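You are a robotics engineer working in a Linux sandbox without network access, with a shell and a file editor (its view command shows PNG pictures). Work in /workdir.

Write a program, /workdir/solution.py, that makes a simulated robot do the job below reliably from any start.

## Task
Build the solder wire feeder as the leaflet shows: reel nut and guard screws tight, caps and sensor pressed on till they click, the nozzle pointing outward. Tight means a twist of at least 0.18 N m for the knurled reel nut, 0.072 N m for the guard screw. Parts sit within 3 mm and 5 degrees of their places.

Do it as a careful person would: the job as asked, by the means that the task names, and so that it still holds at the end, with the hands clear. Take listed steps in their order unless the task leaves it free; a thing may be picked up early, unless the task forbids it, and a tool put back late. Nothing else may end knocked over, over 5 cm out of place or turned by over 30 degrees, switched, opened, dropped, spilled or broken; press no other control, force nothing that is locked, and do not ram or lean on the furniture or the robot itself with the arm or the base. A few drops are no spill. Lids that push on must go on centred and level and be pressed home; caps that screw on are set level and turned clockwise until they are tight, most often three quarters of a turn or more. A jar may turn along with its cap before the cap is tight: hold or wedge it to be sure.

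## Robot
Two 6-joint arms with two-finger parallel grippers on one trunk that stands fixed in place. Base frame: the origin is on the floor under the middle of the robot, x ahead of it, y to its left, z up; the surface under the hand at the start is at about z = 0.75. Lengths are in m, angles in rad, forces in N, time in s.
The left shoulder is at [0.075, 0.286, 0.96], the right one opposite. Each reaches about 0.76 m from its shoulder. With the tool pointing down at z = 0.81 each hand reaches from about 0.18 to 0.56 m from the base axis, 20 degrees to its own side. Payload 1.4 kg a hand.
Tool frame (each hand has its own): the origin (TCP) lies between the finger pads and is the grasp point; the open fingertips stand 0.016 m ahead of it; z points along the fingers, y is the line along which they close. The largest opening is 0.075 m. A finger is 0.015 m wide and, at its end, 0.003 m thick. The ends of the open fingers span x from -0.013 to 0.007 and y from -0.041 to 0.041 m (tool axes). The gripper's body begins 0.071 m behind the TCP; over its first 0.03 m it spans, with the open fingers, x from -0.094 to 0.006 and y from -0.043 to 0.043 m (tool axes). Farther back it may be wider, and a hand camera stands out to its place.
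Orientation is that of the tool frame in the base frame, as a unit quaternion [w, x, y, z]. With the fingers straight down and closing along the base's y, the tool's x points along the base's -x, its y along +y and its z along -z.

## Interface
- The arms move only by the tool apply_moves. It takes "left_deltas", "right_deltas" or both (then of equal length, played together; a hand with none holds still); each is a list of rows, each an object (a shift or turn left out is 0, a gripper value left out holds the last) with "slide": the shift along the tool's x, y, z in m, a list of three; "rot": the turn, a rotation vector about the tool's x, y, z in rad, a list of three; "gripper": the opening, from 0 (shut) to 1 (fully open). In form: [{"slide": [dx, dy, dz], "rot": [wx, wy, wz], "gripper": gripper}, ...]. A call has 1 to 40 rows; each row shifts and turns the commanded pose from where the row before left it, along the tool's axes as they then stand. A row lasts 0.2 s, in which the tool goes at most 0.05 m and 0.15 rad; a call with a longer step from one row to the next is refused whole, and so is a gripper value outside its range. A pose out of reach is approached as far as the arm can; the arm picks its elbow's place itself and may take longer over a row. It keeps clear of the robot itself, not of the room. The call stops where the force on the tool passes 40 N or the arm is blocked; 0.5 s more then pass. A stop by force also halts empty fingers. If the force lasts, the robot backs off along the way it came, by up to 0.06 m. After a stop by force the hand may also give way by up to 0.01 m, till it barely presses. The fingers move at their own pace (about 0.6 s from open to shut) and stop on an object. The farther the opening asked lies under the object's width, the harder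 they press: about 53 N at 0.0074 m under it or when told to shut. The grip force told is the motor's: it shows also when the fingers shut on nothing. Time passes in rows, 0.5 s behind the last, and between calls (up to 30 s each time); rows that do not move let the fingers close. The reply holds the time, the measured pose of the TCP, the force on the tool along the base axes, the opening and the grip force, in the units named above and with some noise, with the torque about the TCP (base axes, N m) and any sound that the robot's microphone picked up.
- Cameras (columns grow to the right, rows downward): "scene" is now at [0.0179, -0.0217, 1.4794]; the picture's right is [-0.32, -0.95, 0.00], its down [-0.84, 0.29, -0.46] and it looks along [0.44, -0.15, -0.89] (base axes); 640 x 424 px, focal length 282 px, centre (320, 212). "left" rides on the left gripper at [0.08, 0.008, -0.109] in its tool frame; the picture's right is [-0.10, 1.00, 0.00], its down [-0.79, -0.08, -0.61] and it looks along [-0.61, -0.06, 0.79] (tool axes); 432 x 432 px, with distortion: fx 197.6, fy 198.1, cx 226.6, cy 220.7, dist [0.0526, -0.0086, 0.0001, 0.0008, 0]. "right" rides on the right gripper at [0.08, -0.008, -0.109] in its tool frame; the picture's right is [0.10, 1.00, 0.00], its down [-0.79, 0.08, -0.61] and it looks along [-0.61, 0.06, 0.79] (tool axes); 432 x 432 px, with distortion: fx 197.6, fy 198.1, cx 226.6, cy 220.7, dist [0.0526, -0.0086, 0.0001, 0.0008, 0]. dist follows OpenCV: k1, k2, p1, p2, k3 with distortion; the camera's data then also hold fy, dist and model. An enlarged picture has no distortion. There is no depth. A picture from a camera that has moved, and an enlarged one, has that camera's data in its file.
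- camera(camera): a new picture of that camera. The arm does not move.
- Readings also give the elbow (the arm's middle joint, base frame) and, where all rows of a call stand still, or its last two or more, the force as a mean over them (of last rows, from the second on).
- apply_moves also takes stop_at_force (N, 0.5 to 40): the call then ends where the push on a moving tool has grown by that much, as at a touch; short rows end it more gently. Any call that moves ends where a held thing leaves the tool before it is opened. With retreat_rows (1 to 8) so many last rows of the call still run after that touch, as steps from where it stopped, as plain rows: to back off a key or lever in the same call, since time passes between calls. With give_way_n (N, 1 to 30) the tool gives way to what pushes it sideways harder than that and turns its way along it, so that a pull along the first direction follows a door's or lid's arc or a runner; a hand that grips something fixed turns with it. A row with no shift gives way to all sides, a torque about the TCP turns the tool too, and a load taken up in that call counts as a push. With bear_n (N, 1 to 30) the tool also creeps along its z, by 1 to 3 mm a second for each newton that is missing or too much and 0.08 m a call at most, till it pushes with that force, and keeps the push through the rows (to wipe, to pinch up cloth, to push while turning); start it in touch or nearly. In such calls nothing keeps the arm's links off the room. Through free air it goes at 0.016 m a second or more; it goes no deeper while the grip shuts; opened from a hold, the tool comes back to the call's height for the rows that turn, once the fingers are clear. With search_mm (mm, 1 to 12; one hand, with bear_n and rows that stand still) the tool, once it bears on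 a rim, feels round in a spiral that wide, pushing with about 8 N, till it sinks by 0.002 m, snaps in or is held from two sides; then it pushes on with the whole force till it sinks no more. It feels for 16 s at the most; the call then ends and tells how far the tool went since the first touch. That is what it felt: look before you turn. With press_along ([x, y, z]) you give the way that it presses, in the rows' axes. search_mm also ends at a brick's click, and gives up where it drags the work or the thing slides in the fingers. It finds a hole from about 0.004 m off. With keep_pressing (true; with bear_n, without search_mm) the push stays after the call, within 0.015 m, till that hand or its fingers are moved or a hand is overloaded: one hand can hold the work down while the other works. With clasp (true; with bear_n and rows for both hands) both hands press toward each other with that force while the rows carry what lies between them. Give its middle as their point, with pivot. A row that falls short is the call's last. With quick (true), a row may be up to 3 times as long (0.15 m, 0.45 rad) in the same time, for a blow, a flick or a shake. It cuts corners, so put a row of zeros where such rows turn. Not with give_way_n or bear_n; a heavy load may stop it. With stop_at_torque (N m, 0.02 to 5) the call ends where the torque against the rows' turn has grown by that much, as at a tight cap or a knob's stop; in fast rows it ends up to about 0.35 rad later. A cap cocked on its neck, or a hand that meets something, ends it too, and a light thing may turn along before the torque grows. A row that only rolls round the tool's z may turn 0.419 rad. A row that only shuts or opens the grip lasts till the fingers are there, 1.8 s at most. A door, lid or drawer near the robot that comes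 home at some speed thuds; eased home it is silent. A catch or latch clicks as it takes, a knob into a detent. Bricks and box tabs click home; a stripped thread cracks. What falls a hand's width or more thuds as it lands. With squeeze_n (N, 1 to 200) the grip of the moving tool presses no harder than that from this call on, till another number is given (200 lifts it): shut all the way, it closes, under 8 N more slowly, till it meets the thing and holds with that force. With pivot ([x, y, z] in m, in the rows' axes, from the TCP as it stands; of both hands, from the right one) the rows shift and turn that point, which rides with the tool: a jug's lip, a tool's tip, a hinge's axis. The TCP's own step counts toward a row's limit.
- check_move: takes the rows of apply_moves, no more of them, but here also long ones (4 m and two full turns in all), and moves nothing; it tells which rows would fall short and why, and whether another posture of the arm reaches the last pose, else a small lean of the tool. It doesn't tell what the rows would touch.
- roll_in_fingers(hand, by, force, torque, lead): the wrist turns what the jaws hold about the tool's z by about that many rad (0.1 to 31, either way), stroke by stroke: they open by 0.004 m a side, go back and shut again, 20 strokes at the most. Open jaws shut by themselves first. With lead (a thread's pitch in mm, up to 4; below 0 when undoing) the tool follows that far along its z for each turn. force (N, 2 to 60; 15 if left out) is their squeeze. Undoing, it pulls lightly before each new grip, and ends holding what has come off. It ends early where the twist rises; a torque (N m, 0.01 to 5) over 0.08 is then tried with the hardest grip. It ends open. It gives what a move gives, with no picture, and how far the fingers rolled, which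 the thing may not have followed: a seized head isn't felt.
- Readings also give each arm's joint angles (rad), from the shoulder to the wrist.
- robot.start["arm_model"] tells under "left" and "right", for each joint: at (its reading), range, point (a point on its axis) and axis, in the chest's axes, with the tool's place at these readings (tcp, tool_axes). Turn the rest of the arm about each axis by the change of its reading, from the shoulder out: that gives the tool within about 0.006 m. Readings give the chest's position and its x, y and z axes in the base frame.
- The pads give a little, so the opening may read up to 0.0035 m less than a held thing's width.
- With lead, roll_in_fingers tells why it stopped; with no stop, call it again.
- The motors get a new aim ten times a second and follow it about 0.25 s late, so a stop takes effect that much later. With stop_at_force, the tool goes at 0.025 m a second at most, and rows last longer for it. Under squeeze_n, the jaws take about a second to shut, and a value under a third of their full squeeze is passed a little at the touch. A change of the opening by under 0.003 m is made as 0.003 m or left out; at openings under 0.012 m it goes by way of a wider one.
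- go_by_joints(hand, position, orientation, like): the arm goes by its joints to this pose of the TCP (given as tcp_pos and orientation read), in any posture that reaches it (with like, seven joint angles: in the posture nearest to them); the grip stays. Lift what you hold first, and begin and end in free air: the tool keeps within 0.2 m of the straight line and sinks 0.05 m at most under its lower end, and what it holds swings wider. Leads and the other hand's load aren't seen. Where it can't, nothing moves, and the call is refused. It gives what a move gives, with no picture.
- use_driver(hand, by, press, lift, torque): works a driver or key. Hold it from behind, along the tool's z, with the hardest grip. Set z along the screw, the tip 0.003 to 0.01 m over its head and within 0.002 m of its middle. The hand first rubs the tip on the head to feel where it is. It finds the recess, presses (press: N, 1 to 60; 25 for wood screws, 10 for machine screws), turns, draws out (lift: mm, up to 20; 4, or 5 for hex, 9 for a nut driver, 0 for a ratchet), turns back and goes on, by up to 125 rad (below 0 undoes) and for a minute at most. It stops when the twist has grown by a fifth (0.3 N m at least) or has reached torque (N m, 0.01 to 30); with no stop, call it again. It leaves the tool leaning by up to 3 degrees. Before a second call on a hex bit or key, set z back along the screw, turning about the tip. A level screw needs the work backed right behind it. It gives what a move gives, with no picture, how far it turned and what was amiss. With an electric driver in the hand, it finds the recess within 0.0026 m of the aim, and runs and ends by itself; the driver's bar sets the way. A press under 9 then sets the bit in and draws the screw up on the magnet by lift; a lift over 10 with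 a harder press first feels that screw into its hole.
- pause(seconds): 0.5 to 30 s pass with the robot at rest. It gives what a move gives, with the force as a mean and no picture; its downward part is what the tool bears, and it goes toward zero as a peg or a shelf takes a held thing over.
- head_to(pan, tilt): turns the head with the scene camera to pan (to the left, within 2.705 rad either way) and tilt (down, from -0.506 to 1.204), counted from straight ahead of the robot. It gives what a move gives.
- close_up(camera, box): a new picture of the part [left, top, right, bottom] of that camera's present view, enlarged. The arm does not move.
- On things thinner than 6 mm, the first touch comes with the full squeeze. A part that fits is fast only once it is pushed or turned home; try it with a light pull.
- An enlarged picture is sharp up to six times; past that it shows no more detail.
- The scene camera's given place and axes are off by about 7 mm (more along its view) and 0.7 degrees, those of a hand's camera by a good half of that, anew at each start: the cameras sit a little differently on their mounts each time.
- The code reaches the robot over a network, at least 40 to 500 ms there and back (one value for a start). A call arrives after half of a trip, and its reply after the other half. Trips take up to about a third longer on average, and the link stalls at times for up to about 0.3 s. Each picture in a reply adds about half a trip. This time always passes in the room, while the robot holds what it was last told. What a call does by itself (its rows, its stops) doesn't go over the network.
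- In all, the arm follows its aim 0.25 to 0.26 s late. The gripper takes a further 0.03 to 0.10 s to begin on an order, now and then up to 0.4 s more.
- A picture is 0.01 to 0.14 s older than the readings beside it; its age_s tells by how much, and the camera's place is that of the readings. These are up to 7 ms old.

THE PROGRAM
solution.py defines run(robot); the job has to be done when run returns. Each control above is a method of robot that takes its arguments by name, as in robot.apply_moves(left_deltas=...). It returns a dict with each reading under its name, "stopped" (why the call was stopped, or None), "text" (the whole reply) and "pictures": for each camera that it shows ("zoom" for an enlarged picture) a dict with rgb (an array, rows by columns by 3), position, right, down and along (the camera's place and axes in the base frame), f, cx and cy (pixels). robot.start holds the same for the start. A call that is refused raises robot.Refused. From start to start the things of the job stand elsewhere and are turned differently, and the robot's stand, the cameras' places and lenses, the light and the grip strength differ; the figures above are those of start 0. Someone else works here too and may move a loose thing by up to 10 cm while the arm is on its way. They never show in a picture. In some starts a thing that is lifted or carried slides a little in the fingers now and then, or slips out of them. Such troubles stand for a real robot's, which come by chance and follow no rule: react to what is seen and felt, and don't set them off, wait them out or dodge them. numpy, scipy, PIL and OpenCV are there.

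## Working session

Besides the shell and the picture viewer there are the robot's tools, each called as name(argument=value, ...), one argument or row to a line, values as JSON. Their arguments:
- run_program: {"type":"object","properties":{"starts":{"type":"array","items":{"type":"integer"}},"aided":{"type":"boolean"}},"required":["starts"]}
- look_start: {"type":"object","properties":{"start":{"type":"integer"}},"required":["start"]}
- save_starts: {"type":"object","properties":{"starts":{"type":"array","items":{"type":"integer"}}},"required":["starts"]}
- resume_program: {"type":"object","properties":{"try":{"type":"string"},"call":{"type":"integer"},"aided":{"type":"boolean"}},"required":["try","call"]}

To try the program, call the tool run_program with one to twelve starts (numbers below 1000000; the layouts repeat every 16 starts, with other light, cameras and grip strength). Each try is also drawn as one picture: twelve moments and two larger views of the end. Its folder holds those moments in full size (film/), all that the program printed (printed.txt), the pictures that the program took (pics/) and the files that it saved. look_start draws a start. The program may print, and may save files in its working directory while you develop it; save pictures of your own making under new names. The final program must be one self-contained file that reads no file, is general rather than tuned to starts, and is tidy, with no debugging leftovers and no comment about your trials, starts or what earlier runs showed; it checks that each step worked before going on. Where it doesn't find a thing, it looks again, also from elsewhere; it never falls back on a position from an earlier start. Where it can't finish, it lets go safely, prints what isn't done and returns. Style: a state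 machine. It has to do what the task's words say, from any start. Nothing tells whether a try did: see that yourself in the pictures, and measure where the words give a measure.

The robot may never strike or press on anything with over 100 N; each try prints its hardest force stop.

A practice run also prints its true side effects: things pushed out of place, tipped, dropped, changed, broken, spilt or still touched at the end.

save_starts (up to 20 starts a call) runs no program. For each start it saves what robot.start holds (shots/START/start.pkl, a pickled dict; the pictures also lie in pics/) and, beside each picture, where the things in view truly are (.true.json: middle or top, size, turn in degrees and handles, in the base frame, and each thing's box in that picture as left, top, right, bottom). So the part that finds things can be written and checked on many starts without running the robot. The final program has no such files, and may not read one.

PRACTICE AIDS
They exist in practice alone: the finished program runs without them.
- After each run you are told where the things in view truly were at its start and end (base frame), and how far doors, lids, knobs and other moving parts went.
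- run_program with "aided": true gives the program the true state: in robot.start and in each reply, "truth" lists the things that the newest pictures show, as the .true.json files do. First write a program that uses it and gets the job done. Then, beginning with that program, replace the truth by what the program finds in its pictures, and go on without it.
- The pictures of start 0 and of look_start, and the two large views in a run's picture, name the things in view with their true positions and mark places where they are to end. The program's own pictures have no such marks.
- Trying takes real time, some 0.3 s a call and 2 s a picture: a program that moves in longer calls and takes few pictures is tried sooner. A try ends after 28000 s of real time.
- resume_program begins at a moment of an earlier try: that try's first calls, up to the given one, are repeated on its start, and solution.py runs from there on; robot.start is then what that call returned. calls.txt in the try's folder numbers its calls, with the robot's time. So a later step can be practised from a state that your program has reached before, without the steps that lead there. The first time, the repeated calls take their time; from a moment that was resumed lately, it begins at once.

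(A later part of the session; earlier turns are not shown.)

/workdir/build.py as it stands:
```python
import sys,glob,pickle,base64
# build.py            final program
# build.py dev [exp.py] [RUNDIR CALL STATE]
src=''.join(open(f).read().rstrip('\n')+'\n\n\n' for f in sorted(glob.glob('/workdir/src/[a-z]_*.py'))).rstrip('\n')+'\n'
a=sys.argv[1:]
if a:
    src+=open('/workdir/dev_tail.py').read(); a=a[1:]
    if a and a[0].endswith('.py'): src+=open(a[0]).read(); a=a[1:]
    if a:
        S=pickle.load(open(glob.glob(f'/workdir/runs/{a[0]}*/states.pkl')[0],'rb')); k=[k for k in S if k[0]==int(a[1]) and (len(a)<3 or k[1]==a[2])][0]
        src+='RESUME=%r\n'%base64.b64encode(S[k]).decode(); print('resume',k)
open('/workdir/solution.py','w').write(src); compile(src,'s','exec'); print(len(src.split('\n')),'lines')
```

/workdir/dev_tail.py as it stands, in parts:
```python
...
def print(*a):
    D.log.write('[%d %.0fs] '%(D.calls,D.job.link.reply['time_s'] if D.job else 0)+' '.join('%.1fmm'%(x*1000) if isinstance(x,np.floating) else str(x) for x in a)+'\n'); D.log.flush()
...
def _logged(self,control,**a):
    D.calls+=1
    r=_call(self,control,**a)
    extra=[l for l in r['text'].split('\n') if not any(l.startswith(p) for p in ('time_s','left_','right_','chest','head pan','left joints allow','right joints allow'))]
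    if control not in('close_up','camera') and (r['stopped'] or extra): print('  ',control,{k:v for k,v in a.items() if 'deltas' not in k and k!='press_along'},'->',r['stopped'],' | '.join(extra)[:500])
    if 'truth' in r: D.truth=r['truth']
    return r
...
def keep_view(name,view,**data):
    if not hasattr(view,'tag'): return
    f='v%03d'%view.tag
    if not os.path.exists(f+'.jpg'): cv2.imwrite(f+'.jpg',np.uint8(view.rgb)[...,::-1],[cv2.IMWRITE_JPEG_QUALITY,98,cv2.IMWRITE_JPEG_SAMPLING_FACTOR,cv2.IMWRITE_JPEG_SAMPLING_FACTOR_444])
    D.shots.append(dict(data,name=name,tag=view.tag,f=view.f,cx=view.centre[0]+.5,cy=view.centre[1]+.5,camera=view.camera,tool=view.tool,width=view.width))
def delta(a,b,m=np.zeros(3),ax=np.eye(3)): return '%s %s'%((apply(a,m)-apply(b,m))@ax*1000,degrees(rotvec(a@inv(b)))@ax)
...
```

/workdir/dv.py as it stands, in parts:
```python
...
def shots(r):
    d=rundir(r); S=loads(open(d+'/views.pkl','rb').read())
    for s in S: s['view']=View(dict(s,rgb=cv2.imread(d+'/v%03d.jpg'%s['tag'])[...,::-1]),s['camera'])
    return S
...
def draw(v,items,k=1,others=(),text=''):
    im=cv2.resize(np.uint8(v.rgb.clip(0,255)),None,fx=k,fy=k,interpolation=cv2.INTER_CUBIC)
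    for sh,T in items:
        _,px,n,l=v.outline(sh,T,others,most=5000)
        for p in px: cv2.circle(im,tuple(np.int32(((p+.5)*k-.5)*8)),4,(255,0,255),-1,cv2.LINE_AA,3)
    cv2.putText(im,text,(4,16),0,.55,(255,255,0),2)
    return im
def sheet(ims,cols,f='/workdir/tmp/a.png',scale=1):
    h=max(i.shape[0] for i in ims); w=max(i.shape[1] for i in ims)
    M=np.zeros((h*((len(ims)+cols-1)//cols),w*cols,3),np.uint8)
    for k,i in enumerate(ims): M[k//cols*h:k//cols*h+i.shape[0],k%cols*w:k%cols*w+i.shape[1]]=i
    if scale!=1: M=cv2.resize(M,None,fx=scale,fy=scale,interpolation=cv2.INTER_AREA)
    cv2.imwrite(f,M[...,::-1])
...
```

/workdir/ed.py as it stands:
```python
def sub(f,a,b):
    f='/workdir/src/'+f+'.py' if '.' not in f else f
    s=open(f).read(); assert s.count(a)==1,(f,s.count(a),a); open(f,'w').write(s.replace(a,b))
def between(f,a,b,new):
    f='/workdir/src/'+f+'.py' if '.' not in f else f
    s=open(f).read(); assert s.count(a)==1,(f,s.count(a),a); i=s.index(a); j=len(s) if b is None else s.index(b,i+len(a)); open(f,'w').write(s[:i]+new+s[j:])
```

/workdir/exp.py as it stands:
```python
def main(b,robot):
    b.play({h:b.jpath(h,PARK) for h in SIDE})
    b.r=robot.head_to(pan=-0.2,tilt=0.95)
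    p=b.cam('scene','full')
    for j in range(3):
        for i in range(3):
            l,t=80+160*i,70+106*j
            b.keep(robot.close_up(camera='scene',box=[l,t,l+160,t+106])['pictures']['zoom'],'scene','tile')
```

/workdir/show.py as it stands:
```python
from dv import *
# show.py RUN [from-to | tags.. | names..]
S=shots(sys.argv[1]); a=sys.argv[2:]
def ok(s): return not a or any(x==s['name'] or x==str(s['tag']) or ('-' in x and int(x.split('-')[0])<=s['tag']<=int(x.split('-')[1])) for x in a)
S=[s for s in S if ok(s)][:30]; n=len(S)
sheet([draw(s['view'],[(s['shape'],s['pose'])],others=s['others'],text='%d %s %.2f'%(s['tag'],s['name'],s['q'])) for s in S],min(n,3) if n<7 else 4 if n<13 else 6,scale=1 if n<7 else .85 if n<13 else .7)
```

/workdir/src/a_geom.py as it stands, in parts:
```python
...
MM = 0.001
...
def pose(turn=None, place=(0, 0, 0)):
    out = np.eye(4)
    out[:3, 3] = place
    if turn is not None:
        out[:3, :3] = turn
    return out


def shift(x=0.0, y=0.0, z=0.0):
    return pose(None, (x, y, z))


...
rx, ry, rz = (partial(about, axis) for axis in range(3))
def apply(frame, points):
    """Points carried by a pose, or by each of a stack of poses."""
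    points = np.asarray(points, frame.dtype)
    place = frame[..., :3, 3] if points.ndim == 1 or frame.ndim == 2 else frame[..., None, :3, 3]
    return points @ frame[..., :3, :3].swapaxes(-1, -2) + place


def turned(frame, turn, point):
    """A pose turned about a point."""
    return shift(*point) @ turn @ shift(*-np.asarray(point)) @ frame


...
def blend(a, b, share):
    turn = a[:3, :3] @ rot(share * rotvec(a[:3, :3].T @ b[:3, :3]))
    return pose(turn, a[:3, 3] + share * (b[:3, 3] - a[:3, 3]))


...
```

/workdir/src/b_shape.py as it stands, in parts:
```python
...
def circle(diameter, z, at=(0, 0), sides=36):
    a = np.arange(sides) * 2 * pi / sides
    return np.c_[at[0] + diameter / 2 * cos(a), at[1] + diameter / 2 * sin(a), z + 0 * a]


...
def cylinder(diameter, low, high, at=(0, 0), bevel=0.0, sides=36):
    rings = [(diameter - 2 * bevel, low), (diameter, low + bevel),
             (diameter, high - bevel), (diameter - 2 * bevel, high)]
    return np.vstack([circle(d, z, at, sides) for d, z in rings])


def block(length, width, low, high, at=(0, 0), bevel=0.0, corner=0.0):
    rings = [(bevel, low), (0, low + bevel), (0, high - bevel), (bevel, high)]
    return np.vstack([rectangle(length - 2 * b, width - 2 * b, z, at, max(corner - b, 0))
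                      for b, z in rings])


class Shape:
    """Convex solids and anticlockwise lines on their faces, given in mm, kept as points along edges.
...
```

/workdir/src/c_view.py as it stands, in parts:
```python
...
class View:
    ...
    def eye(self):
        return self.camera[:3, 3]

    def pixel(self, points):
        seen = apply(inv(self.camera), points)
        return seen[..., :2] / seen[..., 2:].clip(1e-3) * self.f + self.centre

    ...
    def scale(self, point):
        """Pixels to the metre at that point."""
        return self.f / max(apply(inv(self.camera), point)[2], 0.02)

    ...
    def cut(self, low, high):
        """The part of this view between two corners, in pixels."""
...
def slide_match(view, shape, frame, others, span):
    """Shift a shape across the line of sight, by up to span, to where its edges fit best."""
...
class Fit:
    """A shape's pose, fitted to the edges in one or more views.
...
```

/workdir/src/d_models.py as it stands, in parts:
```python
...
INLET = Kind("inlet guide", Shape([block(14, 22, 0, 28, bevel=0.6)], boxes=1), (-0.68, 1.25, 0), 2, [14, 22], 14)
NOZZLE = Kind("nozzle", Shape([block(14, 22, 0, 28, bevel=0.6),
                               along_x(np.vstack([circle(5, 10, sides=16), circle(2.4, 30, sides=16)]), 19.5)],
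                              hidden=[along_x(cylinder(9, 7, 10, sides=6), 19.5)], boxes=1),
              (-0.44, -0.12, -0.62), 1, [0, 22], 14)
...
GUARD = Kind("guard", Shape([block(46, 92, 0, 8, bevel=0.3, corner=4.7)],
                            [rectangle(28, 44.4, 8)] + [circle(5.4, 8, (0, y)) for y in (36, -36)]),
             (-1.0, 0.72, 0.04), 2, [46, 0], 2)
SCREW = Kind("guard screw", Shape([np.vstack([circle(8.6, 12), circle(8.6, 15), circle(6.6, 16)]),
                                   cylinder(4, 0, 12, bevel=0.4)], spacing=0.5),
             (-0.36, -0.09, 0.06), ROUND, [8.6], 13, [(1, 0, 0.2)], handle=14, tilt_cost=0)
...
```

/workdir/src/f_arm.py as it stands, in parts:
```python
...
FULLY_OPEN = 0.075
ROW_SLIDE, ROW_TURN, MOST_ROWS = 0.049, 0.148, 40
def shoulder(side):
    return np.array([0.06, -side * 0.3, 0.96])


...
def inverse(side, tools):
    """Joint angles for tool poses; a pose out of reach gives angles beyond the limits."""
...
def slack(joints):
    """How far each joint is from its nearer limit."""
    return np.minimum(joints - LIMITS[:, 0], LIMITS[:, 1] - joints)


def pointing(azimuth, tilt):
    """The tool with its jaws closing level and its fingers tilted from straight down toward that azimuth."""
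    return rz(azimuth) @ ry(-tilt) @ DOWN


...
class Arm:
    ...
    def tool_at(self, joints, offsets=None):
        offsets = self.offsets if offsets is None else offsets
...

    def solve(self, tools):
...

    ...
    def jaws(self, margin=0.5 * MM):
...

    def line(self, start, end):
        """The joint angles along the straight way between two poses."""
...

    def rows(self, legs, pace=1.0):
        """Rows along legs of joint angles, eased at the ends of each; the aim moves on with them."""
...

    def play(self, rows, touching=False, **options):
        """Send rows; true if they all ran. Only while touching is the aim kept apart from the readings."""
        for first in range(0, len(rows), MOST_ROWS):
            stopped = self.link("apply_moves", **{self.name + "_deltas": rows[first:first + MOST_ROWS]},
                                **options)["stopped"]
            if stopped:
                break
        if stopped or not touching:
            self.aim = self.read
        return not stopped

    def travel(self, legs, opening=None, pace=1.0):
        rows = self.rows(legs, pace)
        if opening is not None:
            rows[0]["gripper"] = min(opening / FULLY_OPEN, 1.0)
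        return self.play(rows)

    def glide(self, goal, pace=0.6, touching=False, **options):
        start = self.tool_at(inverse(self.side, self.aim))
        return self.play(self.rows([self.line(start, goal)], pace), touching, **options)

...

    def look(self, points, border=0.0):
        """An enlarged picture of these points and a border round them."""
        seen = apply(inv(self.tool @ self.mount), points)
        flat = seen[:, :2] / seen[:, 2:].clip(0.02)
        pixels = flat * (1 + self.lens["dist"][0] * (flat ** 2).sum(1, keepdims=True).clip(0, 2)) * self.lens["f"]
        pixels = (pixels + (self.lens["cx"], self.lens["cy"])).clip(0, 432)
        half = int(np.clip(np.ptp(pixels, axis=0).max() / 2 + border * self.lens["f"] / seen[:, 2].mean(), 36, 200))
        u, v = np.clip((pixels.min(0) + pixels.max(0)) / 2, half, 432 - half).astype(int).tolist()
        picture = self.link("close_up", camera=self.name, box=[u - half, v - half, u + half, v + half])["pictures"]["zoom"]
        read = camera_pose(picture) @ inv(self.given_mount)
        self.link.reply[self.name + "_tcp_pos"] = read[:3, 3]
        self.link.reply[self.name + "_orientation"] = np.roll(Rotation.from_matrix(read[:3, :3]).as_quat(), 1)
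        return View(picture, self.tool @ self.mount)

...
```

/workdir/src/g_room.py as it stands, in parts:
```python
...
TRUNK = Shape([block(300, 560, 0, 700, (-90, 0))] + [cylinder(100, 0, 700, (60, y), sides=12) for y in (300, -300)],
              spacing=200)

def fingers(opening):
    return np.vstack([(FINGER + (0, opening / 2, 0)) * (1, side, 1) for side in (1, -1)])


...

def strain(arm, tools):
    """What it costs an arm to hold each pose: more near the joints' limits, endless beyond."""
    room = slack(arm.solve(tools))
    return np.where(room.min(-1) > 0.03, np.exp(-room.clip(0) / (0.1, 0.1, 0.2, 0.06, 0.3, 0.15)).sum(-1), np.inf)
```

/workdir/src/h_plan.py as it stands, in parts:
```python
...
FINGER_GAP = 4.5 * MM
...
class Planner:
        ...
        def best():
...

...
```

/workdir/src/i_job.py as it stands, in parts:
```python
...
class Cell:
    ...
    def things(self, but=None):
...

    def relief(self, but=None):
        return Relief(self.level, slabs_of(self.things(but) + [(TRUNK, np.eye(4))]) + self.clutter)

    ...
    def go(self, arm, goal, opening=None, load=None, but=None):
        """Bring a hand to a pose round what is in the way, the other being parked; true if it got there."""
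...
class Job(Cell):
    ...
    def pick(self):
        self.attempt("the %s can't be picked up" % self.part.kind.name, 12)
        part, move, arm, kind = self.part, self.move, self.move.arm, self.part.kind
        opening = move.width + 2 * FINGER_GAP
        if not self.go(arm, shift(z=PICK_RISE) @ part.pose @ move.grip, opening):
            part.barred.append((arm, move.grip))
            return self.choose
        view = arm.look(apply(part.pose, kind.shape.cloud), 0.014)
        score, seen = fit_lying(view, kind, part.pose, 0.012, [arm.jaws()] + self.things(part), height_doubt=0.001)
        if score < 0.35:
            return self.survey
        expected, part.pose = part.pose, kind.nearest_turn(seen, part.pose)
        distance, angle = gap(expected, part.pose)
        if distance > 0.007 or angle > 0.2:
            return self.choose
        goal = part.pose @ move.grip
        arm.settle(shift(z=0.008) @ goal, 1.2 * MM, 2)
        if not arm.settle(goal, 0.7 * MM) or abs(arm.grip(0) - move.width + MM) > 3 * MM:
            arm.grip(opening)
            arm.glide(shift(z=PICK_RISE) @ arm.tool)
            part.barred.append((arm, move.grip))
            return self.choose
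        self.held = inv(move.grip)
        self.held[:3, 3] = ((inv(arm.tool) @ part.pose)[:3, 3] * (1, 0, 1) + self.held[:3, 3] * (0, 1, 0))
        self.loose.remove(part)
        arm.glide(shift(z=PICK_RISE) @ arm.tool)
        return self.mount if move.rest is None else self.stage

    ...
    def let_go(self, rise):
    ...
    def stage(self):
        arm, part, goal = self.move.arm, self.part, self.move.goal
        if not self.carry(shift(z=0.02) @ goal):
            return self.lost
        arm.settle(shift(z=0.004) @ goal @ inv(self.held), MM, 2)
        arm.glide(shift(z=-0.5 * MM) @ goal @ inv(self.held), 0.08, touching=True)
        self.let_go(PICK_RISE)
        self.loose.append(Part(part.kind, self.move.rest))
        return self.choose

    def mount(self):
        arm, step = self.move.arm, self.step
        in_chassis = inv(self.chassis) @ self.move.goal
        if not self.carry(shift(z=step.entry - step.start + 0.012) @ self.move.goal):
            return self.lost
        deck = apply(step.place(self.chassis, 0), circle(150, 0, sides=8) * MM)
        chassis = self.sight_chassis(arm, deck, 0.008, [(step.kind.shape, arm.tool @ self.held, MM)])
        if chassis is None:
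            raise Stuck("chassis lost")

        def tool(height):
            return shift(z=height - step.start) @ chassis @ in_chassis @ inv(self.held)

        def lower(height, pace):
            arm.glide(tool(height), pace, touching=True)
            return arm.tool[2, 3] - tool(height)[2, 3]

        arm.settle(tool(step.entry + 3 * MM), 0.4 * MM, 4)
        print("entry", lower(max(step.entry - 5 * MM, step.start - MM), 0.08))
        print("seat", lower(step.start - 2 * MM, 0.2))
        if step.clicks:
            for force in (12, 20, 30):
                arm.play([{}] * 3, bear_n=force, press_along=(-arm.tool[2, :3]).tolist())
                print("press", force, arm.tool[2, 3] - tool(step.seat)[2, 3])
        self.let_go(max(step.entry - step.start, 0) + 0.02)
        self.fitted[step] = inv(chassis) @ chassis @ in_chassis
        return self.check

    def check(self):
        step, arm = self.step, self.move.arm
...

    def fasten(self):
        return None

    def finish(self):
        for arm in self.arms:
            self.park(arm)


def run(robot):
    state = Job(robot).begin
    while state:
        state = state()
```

```bash
cd /workdir; export OMP_NUM_THREADS=1 OPENBLAS_NUM_THREADS=1; python - <<'E'
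from ed import *
between('f_arm','    def play(self','    def travel','''    def play(self, rows, trust=0.3, **options):
        """Send rows; true if they all ran. The aim is then drawn toward the readings by the share trust."""
        for first in range(0, len(rows), MOST_ROWS):
            reply = self.link("apply_moves", **{self.name + "_deltas": rows[first:first + MOST_ROWS]}, **options)
            short = "out of reach" in reply["text"]
            if reply["stopped"]:
                break
        self.aim = blend(self.aim, self.read, 1.0 if reply["stopped"] or short else trust)
        return not (reply["stopped"] or short)

''')
between('f_arm','    def glide(self','    def look','''    def glide(self, goal, pace=0.6, trust=0.3, **options):
        start = self.tool_at(inverse(self.side, self.aim))
        return self.play(self.rows([self.line(start, goal)], pace), trust, **options)

    def settle(self, goal, across, upward, tries=3):
        """Go to a pose in free air and correct what the soft joints leave; true if it got near."""
        for _ in range(tries):
            if not self.glide(goal):
                return False
            miss = self.tool[:3, 3] - goal[:3, 3]
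            if norm(miss[:2]) < across and abs(miss[2]) < upward:
                return True
            self.aim = blend(self.aim, self.read, 0.45)
        return norm(miss[:2]) < across + 1.5 * MM and abs(miss[2]) < upward + 1.5 * MM

    def press(self, force, **options):
        """Bear straight down with that force."""
        return self.play([{}] * 3, 1.0, bear_n=force, press_along=(-self.tool[2, :3]).tolist(), **options)

    def grip(self, opening, **options):
        self.play([{"gripper": float(np.clip(opening / FULLY_OPEN, 0, 1))}], 0.0, **options)
        return self.width

''')
between('g_room','TRUNK = ','def fingers','''TRUNK = Shape([block(390, 800, 0, 140, (-40, 0)), block(240, 500, 0, 700, (-120, 0))] +
              [cylinder(100, 0, 260, (60, y), sides=12) for y in (300, -300)], spacing=200)
TRUNK_POSE = shift(z=0.75)
WRIST_BALLS = np.array([(-44, 0, -200, 90), (-44, 0, -130, 102), (-75, 30, -80, 30), (-75, -30, -80, 30),
                        (-25, 0, -35, 51), (89, 0, -122, 25)]) * MM


''')
between('g_room','def strain',None,'''def room_from_trunk(arm, tools):
    """How far the wrist and the hand are from the plate under the arms and from the arm's own foot."""
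    balls = apply(tools, WRIST_BALLS[:, :3])
    over_plate = norm((np.stack([balls[..., 0], abs(balls[..., 1]), balls[..., 2]], -1) - (0.165, 0.42, 0.87)).clip(0), axis=-1)
    beside_foot = norm(balls[..., :2] - shoulder(arm.side)[:2], axis=-1) - 0.051
    return (np.minimum(over_plate, beside_foot) - WRIST_BALLS[:, 3]).min(-1)


def strain(arm, tools):
    """What it costs an arm to hold each pose: more near its limits and on the far side, endless beyond them."""
    room, clear = slack(arm.solve(tools)), room_from_trunk(arm, tools)
    cost = np.exp(-room.clip(0) / (0.1, 0.1, 0.2, 0.06, 0.3, 0.15)).sum(-1) + np.exp(-clear.clip(0) / 0.01)
    return np.where((room.min(-1) > 0.03) & (clear > 0.002), cost + 4 * (arm.side * tools[..., 1, 3]).clip(0), np.inf)
''')
sub('i_job','(TRUNK, np.eye(4))','(TRUNK, TRUNK_POSE)')
sub('i_job','height_doubt=0.001','height_doubt=0.002')
sub('i_job','''        arm.settle(shift(z=0.008) @ goal, 1.2 * MM, 2)
        if not arm.settle(goal, 0.7 * MM) or''','''        arm.settle(shift(z=0.008) @ goal, 1.5 * MM, 3 * MM, 2)
        if not arm.settle(goal, 1.5 * MM, 0.7 * MM) or''')
sub('i_job','''        arm.settle(shift(z=0.004) @ goal @ inv(self.held), MM, 2)
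        arm.glide(shift(z=-0.5 * MM) @ goal @ inv(self.held), 0.08, touching=True)''','''        arm.glide(shift(z=0.005) @ goal @ inv(self.held))
        arm.glide(shift(z=-2.5 * MM) @ goal @ inv(self.held), 0.08, 0.0)
        print("put", delta(arm.tool @ self.held, goal))''')
between('i_job','        def lower(height','        self.let_go(max','''        def lower(height, pace):
            arm.glide(tool(height), pace, 0.0)
            print("  lower", delta(arm.tool, tool(height)))
            return arm.tool[2, 3] - tool(height)[2, 3]

        arm.settle(tool(step.entry + 3 * MM), 0.7 * MM, 2 * MM, 4)
        deep = max(step.entry - 8 * MM, step.start - 4 * MM)
        if lower(deep, 0.08) + deep > step.entry - 2 * MM:
            arm.press(10, search_mm=4)
            print("searched", arm.tool[2, 3] - tool(0)[2, 3])
        if deep > step.start - 3 * MM:
            lower(step.start - 4 * MM, 0.2)
        if step.clicks or step.kind in (INLET, NOZZLE, GUARD, SCREW):
            arm.press(12 if step.clicks else 4)
        print("height", arm.tool[2, 3] - tool(0)[2, 3])
''')
between('i_job','    def fasten(self','    def finish','''    def fasten(self):
        step = self.step
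        kind, place, relief = step.kind, self.chassis @ self.fitted[step], self.relief(step)
        tools = shift(*place[:3, 3]) @ shift(z=kind.tips + 0.016) @ pointing(radians(np.arange(0, 360, 10)), 0)
        opening = kind.widths[0] + 2 * FINGER_GAP
        costs = np.array([relief.cost(arm, tools, opening, 0.03) for arm in self.arms])
        costs = sum(np.roll(costs, k, axis=1) for k in range(-6, 7))
        which, turn = np.unravel_index(costs.argmin(), costs.shape)
        arm, goal = self.arms[which], tools[turn]
        self.go(arm, shift(z=0.025) @ goal, opening)
        view = arm.look(apply(place, kind.shape.cloud), 0.012)
        fit = Fit([view], kind.shape, place, (0.002, 0.002, 0.004, 0.01, 0.01, 0.001), [arm.jaws()] + self.things(step), reach=14)
        print("   seen %.2f" % fit.quality, delta(fit.pose, place))
        keep_view('fasten', view, pose=fit.pose, q=fit.quality, **fit.args)
        goal[:3, 3] += fit.pose[:3, 3] - place[:3, 3]
        arm.settle(goal, 0.8 * MM, 0.7 * MM)
        for _ in range(4):
            reply = self.link("roll_in_fingers", hand=arm.name, by=31, torque=step.torque, lead=step.pitch)
            arm.aim = arm.read
            print(delta(arm.tool, goal), arm.width, degrees(arm.joints))
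            if "twist" in reply["text"]:
                break
        arm.glide(shift(z=0.025) @ arm.tool)
        view = arm.look(apply(place, kind.shape.cloud), 0.012)
        keep_view('fastened', view, pose=fit.pose, q=fit.quality, **fit.args)
        self.todo.pop(0)
        return self.choose

''')
sub('dev_tail.py',"' | '.join(extra)[:500]","' | '.join(extra)[:700]")
E
python build.py dev 013 117 choose
```

```text
resume (117, 'choose')
1692 lines
```

resume_program(
  try="runs/013_start13",
  call=117,
)

```text
start 13: the program ran to its end; ended at 460 s after 142 calls; force stops 0; side effects: none; picture: runs/015_start13/film.png
truly, at the start (base frame, m): feeder chassis middle [0.388, -0.169, 0.806], turned -96.0 degrees; brake disc middle [0.325, 0.115, 0.754], turned -39.0 degrees; solder wire reel middle [0.223, -0.11, 0.768], turned 26.0 degrees; reel collar middle [0.491, -0.037, 0.755], turned 92.0 degrees; drive roller middle [0.49, -0.184, 0.756], turned -105.0 degrees; pinch roller middle [0.249, -0.193, 0.756], turned 131.0 degrees; inlet guide middle [0.239, 0.004, 0.764], turned 69.0 degrees; outlet nozzle middle [0.238, 0.158, 0.764], turned -115.0 degrees; roller guard middle [0.341, -0.512, 0.754], turned -5.0 degrees; knurled reel nut middle [0.435, 0.06, 0.757], turned -168.0 degrees; roller cap middle [0.363, -0.315, 0.755], turned -171.0 degrees; roller cap middle [0.281, -0.328, 0.755], turned 103.0 degrees; wire sensor middle [0.332, 0.191, 0.758], turned 78.0 degrees; guard screw middle [0.374, 0.018, 0.753], turned 128.0 degrees; guard screw middle [0.314, -0.371, 0.753], turned 82.0 degrees; electric cross screwdriver middle [0.514, -0.37, 0.909], turned -90.0 degrees
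truly, at the end (base frame, m): feeder chassis middle [0.388, -0.169, 0.806], turned -96.0 degrees; brake disc middle [0.325, 0.115, 0.754], turned -39.0 degrees; solder wire reel middle [0.223, -0.11, 0.768], turned 26.0 degrees; reel collar middle [0.491, -0.037, 0.755], turned 92.0 degrees; drive roller middle [0.396, -0.216, 0.806], turned -36.0 degrees; pinch roller middle [0.371, -0.213, 0.806], turned 79.0 degrees; roller guard middle [0.384, -0.215, 0.83], turned 84.0 degrees; knurled reel nut middle [0.435, 0.06, 0.757], turned -168.0 degrees; roller cap middle [0.396, -0.216, 0.817], turned 111.0 degrees; wire sensor middle [0.391, -0.145, 0.808], turned 83.0 degrees; guard screw middle [0.291, -0.066, 0.753], turned 136.0 degrees; feeder leaflet middle [0.651, 0.002, 0.883], turned -97.0 degrees; electric cross screwdriver shaft middle [0.515, -0.37, 0.805], turned to -0.0 degrees (shut 0.0, open 360.0); way bar (green end pushed in: it drives in; red: o middle [0.509, -0.37, 0.858], slid to 0.005 (shut -0.005, open 0.005); electric cross screwdriver middle [0.514, -0.37, 0.909], turned -90.0 degrees; cross screwdriver middle [0.515, -0.453, 0.851], turned -90.0 degrees
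truly, parts that move: way bar (green end pushed in: it drives in; red: o slides from -5 (shut) to 5 (open) mm: 5 at the start, 5 to 5 on the way, 5 at the end; electric cross screwdriver shaft turns from 0 (shut) to 360 (open) degrees: -0 at the start, -0 to -0 on the way, -0 at the end
ERROR Stuck("the guard screw can't be reached")
left 6 calls 259 sim 460s real 440s
```

```bash
cd /workdir; export OMP_NUM_THREADS=1 OPENBLAS_NUM_THREADS=1; cut -c1-210 runs/015_start13/log.txt | grep -v CHOOSE | head -130; python show.py 015
```

```text
[117 208s] PICK sensor [334.  203.8 756.7] cost 3.9 left tilt -30>44 stage [320.  20.]
[120 219s]    lying sensor 0.86 [-1.4  1.2  0.3] [ 0.1  0.4 -1.2]
[122 223s]    settle 2 True [-0.4  0.3 -0.1] [-0.1 -0.2  0. ]
[123 224s]    settle 1 True [-0.5  0.2  0.3] [ 0.1 -0.1 -0.1]
[125 226s] STAGE 
[127 230s]    held sensor 0.84 w27.1 [-0.2 -0.1 -0.1] [0.5 1.  0.2]
[129 234s] put [-0.8  0.4 -1.6] [ 0.1  0.1 -0.1]
[131 236s] PICK sensor [320.   20.  749.6] cost 0.1 right tilt 0>0 mount
[134 247s]    lying sensor 0.62 [2.7 7.1 2.9] [0.2 0.1 0.3]
[134 247s] PICK sensor [322.7  27.1 752.5] cost 0.1 right tilt 0>0 mount
[136 250s]    lying sensor 0.71 [-0.9  0.5  0.6] [ 0.1 -0.   0.1]
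[137 253s]    settle 1 True [ 1.4 -0.5  0.8] [-0.1 -0.3  0.2]
[139 255s]    settle 2 True [ 0.5  0.1 -0.1] [-0.1 -0.2  0.1]
[141 257s] MOUNT 
[143 261s]    held sensor 0.58 w15.4 [-0.4  0.1  0.9] [-0.4  0.6  0.1]
[144 261s]    chassis right 0.92 1471 [-0.   0.5  0.8] [ 0.2  0.2 -0.1]
[147 266s]    settle 3 True [ 0.1  0.3 -0.7] [ 0.   0.3 -0. ]
[148 268s]   lower [0.7 0.5 0.3] [ 0.1 -0.1  0.1]
[149 269s]   lower [0.2 0.2 3.3] [ 0.2  0.  -0. ]
[150 271s] height -1.6mm
[152 273s] CHECK 
[153 273s]    seated 0.53 [-0.3  0.5  1.8] [-0.1  0.2 -0.7]
[153 273s] PICK inlet guide [238.1   6.2 748.9] cost 0.6 right tilt -10>-10 mount
[155 277s]    lying inlet guide 0.87 [-2.4  1.3  5. ] [ 0.  -0.5 -1.1]
[156 280s]    settle 1 True [ 1.  -0.9 -2.8] [-0.2 -0.2  0.3]
[159 283s]    settle 3 True [-0.1  0.1 -1.2] [0.2 0.1 0. ]
[161 286s] MOUNT 
[163 289s]    held inlet guide 0.82 w13.0 [1.7 0.1 0.4] [-0.  -0.4  0.1]
[164 289s]    chassis right 0.94 1226 [-1.1 -0.6  1.1] [0.2 0.9 0.1]
[165 292s]    settle 1 True [-0.5 -0.3 -0.2] [-0.3 -0.2 -0.3]
[166 294s]   lower [-0.4  0.5  0.7] [-0.3 -0.2 -0.3]
[167 295s]   lower [-0.4  0.   3.6] [-0.3 -0.1 -0.4]
[168 297s] height -8.2mm
[170 299s] CHECK 
[171 299s]    seated 0.90 [-0.3 -0.6  0.8] [ 0.  -1.  -0.5]
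[171 299s] PICK nozzle [243.2 170.2 748.8] cost 3.3 left tilt -30>-30 stage [360.  20.]
[174 310s]    lying nozzle 0.88 [-5.7 -0.6 -0.6] [ 0.1  0.3 -1.1]
[175 312s]    settle 1 True [ 0.5  0.5 -0.1] [0.1 0.4 0.3]
[176 313s]    settle 1 True [-0.7 -0.2  0.1] [ 0.1 -0.  -0.1]
[178 316s] STAGE 
[180 318s]    held nozzle 0.82 w21.1 [-0.6  0.1 -0.9] [ 0.   0.5 -0.2]
[182 321s] put [-2.7 -3.   6.2] [-1.5  1.3  0.6]
[184 324s] PICK nozzle [360.  20. 750.] cost 0.3 right tilt 10>10 mount
[187 335s]    lying nozzle 0.29 [ 3.6 -0.2  0.3] [  0.3   0.6 -13.4]
[187 335s] SURVEY 
[198 341s] TAKE_STOCK 
[198 341s]    stock 8 
[198 341s] PICK nozzle [356.3   9.9 750.1] cost 0.2 right tilt 10>10 mount
[200 361s]    lying nozzle 0.45 [-1.7 -0.3 -0.1] [0.3 0.2 1.1]
[201 364s]    settle 1 True [ 0.5 -0.8  0.4] [-0.1 -0.  -0.4]
[204 367s]    settle 3 True [ 0.2 -0.1 -0.9] [-0.1  0.1 -0.1]
[206 369s] MOUNT 
[208 373s]    held nozzle 0.37 w21.0 [-2.6 -0.8  1.2] [-0.3  0.6  0.5]
[209 373s]    chassis right 0.96 984 [-0.5  1.2 -0.2] [ 0.2 -0.1 -0.1]
[211 378s]    settle 2 True [-0.1 -0.4 -0.7] [-0.2  0.1 -0.1]
[212 379s]   lower [-0.3 -0.9  3.4] [ 0.3  0.  -0.1]
[213 381s]   lower [-0.5 -1.2  6.8] [ 0.3  0.1 -0.2]
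[214 382s] height -4.1mm
[216 384s] CHECK 
[217 384s]    seated 0.43 [-0.1 -0.9  2.8] [ 0.  -0.   1.2]
[217 384s] PICK guard [ 339.4 -512.6  748.7] cost 0.0 right tilt 0>0 mount
[220 395s]    lying guard 0.77 [-3.9 -2.5  2.1] [-0.3  0.3 -0.1]
[221 399s]    settle 1 True [ 1.2  0.7 -0.1] [ 0.3 -0.1  0.1]
[223 401s]    settle 2 True [ 1.2 -0.5 -0.3] [ 0.  -0.3 -0. ]
[225 404s] MOUNT 
[227 410s]    held guard 0.91 w45.0 [1.4 0.1 0.6] [ 0.3 -0.4 -0.1]
[228 410s]    chassis right 0.98 843 [ 0.4 -0.2  0.6] [-0.1  0.6 -0.1]
[230 414s]    settle 2 True [ 0.  -0.1 -0.9] [-0.3  0.  -0.1]
[231 416s]   lower [ 0.3 -0.4  2.6] [-0.  -0.1 -0. ]
[232 417s] height 28.3mm
[234 420s] CHECK 
[235 420s]    seated 0.88 [ 0.6 -0.3  0.4] [-0.   0.1 -0.1]
[235 420s] PICK guard screw [389.1  28.7 751.9] cost 1.5 right tilt -10>69 mount
[237 425s]    lying guard screw 0.60 [-0.2 -1.7 -0.8] [ 1.5 -1.2 -9.5]
[239 429s]    settle 2 True [-0.3  0.4 -0.9] [ 0.  -0.2 -0. ]
[242 432s]    settle 3 False [-0.4  1.5  2.6] [ 0.6  0.5 -0.2]
[244 434s] PICK guard screw [ 319.5 -368.   751.9] cost 3.9 right tilt 10>10 stage [292.4 -56.5]
[246 441s]    lying guard screw 0.55 [-1.7 -1.5  0.6] [0.6 0.3 3.3]
[248 444s]    settle 2 True [-0.6 -0.2 -0.8] [-0.4 -0.   0.1]
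[249 445s]    settle 1 True [-0.1 -1.   0.2] [-0.4  0.1  0.1]
[251 448s] STAGE 
[253 452s]    held guard screw 0.43 w7.6 [ 0.8 -0.2  0.7] [-0.  -0.3 -0. ]
[255 455s] put [-1.7  0.9  1.1] [0.3 0.3 0.3]
[257 458s] PICK guard screw [292.4 -56.5 752. ] cost 1.0 right tilt 40>-39 mount
[259 460s]    lying guard screw 0.77 [-0.7  7.4 -1.1] [0.  1.5 7.6]
[259 460s] Traceback (most recent call last):
  File "solution.py", line 1682, in run
    state=job.advance(state) if hasattr(job,'advance') else state()
                                                            ~~~~~^^
  File "solution.py", line 1439, in choose
    raise Stuck("the %s can't be reached" % step.kind.name)
<run_path>.Stuck: the guard screw can't be reached
```

View /workdir/tmp/a.png

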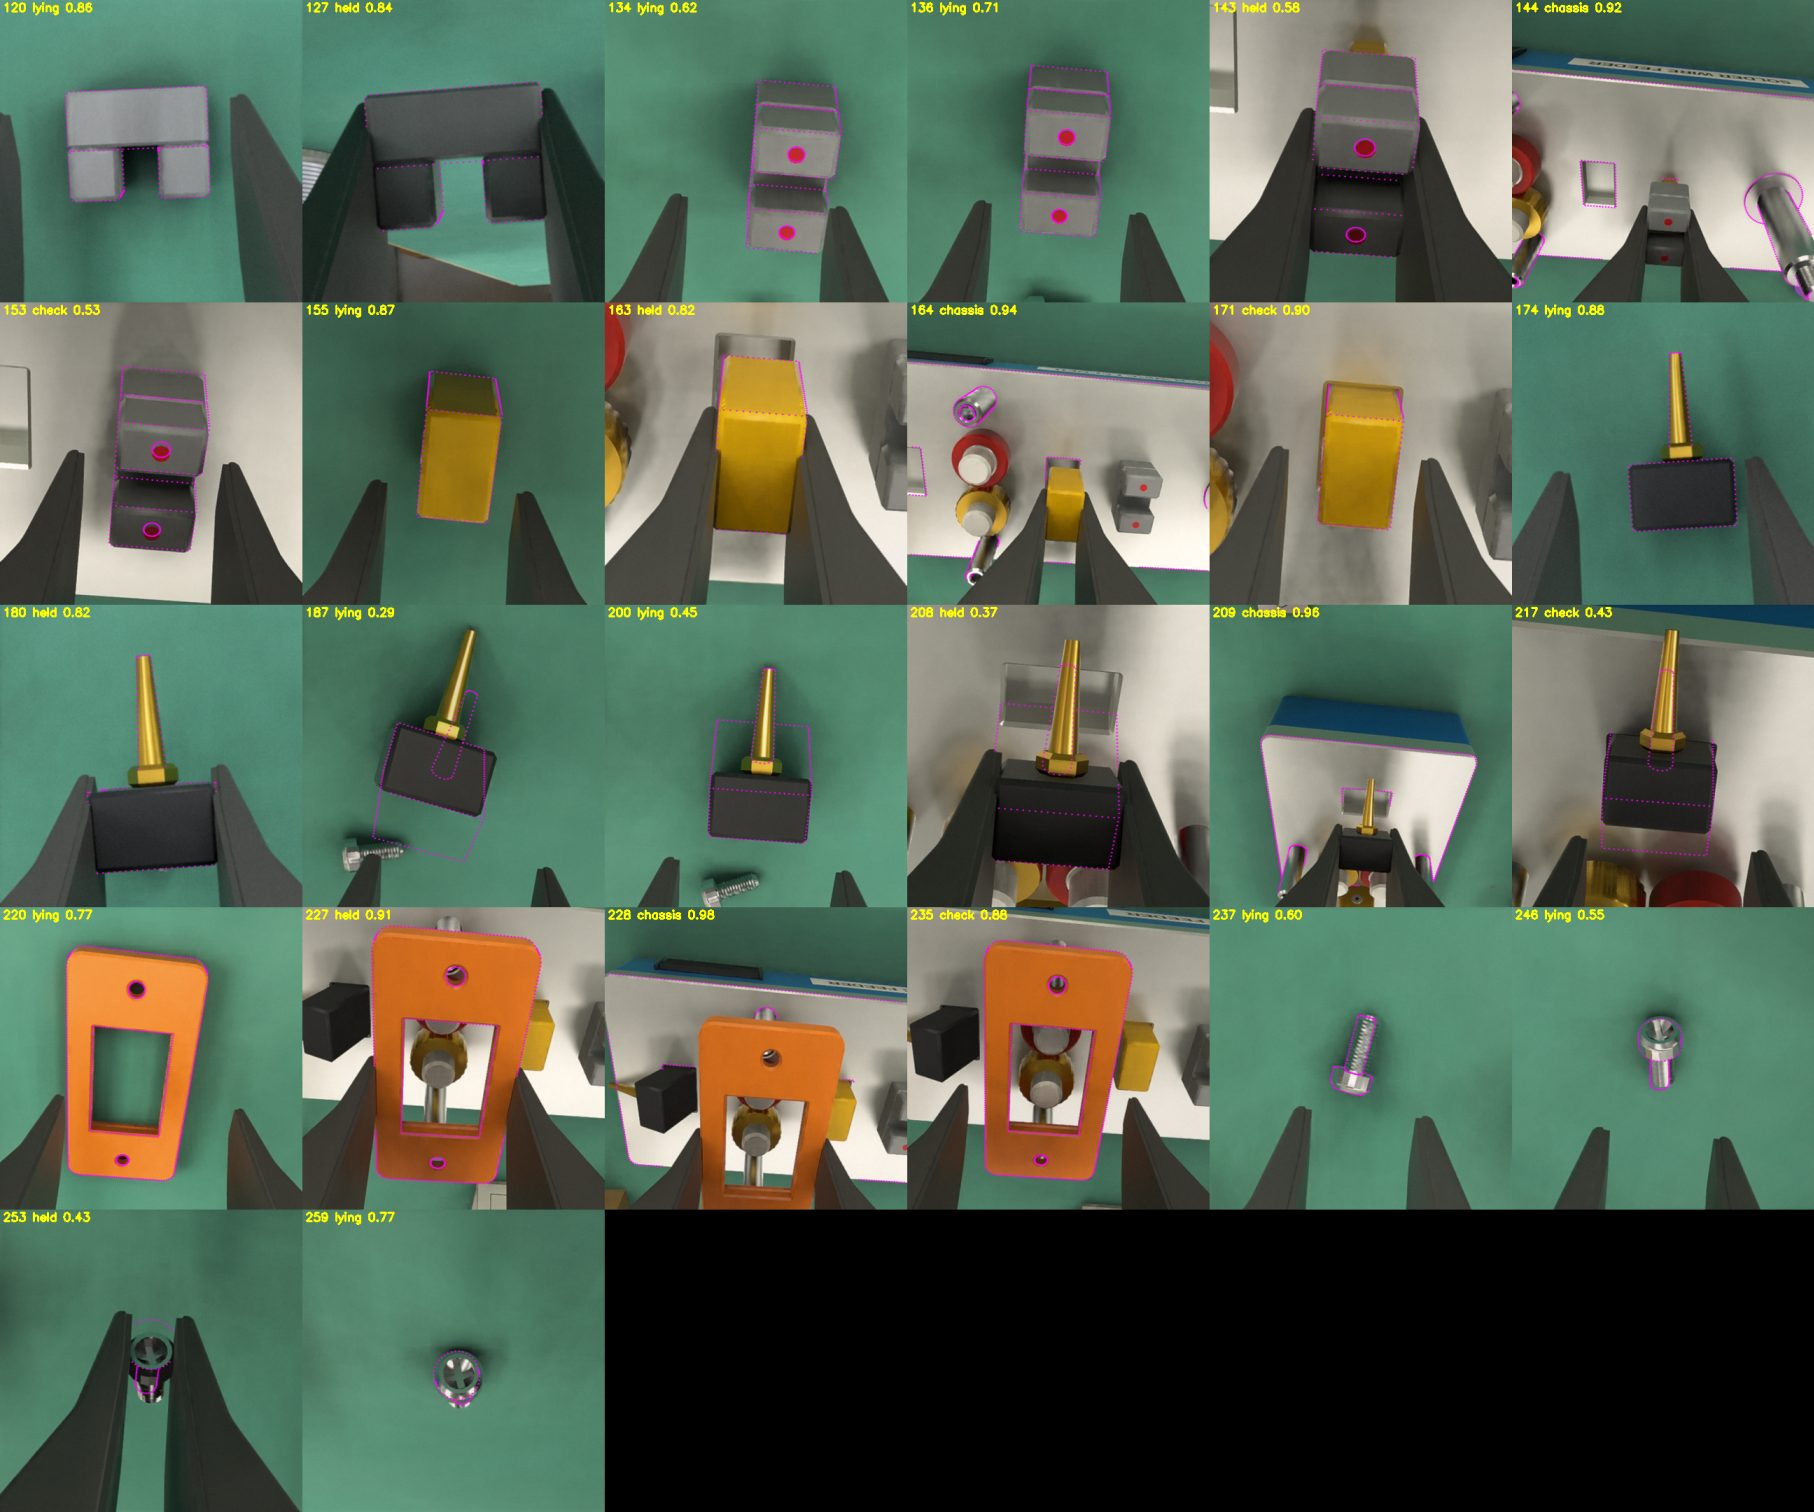

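```bash
cd /workdir; export OMP_NUM_THREADS=1 OPENBLAS_NUM_THREADS=1
python - <<'E'
from dv import *
S=[s for s in shots('015') if s['tag'] in (237,246,253,259)]
ims=[]
for s in S:
    v=s['view']; c=v.pixel(apply(s['pose'],s['shape'].middle)); c=np.int32(c)
    ims.append(cv2.resize(np.uint8(v.rgb[c[1]-80:c[1]+80,c[0]-70:c[0]+70]),None,fx=3,fy=3,interpolation=cv2.INTER_CUBIC)); print(v.scale(s['pose'][:3,3])/1000*3)
sheet(ims,4)
E
```

```text
20.278787709230528
19.90774515270626
22.597666205280454
20.378818672977197
```

View /workdir/tmp/a.png

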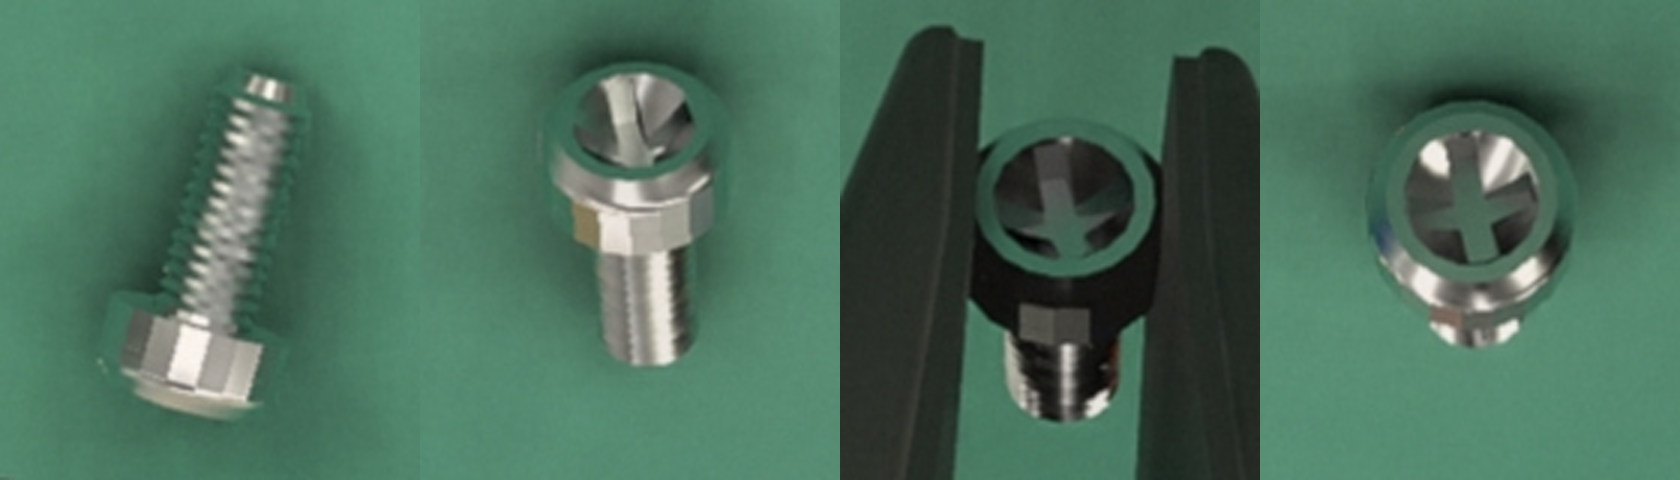

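```bash
cd /workdir; export OMP_NUM_THREADS=1 OPENBLAS_NUM_THREADS=1; cat > t22.py <<'E'
from dv import *
S=[s for s in shots('015') if s['tag'] in (237,246,253,259)]
def mk(D=9.1,hc=14.9,H=16,T=7.4,Rr=5.9,d=4.9,L=12,tip=3.3):
    return Shape([np.vstack([circle(D,L,sides=16),circle(D,hc,sides=16),circle(T,H,sides=16)]),np.vstack([circle(tip,0),circle(d,.9),circle(d,L)])],[circle(T,H),circle(Rr,H)],spacing=.4)
sh=mk(**eval(sys.argv[1]) if sys.argv[1:] else {}); ims=[]
for s in S:
    v=s['view']; best=None
    for yaw in (-.2,-.1,0,.1,.2):
      for dz in (-.002,0,.002):
        st,_=slide_match(v,sh,turned(shift(z=dz)@s['pose'],rz(yaw),s['pose'][:3,3]),s['others'],.004)
        for r in (8,3): F=Fit([v],sh,st,(.003,.003,.002,.05,.05,.1),s['others'],reach=r); st=F.pose
        if best is None or F.quality>best.quality: best=F
    F=best; c=np.int32(v.pixel(apply(F.pose,sh.middle))); print(s['tag'],'%.2f'%F.quality,delta(F.pose,s['pose'],sh.middle),degrees(np.arccos(F.pose[2,2])))
    ims.append(draw(v.cut(c-(70,80),c+(70,80)),[(sh,F.pose)],3,s['others']))
sheet(ims,4)
E
python t22.py
```

```text
237 0.70 [ 0.7  -1.06 -3.14] [-3.27 -2.86 -2.31] 74.37267931597668
246 0.79 [ 0.38  0.69 -1.68] [-0.69  1.01  3.97] 77.45520344130504
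253 0.87 [-0.16  2.27  0.85] [-3.88 -0.27  3.72] 75.39580710625295
259 0.84 [-0.49 -3.65  1.98] [-2.27 -0.29 -4.36] 76.28373325521686
```

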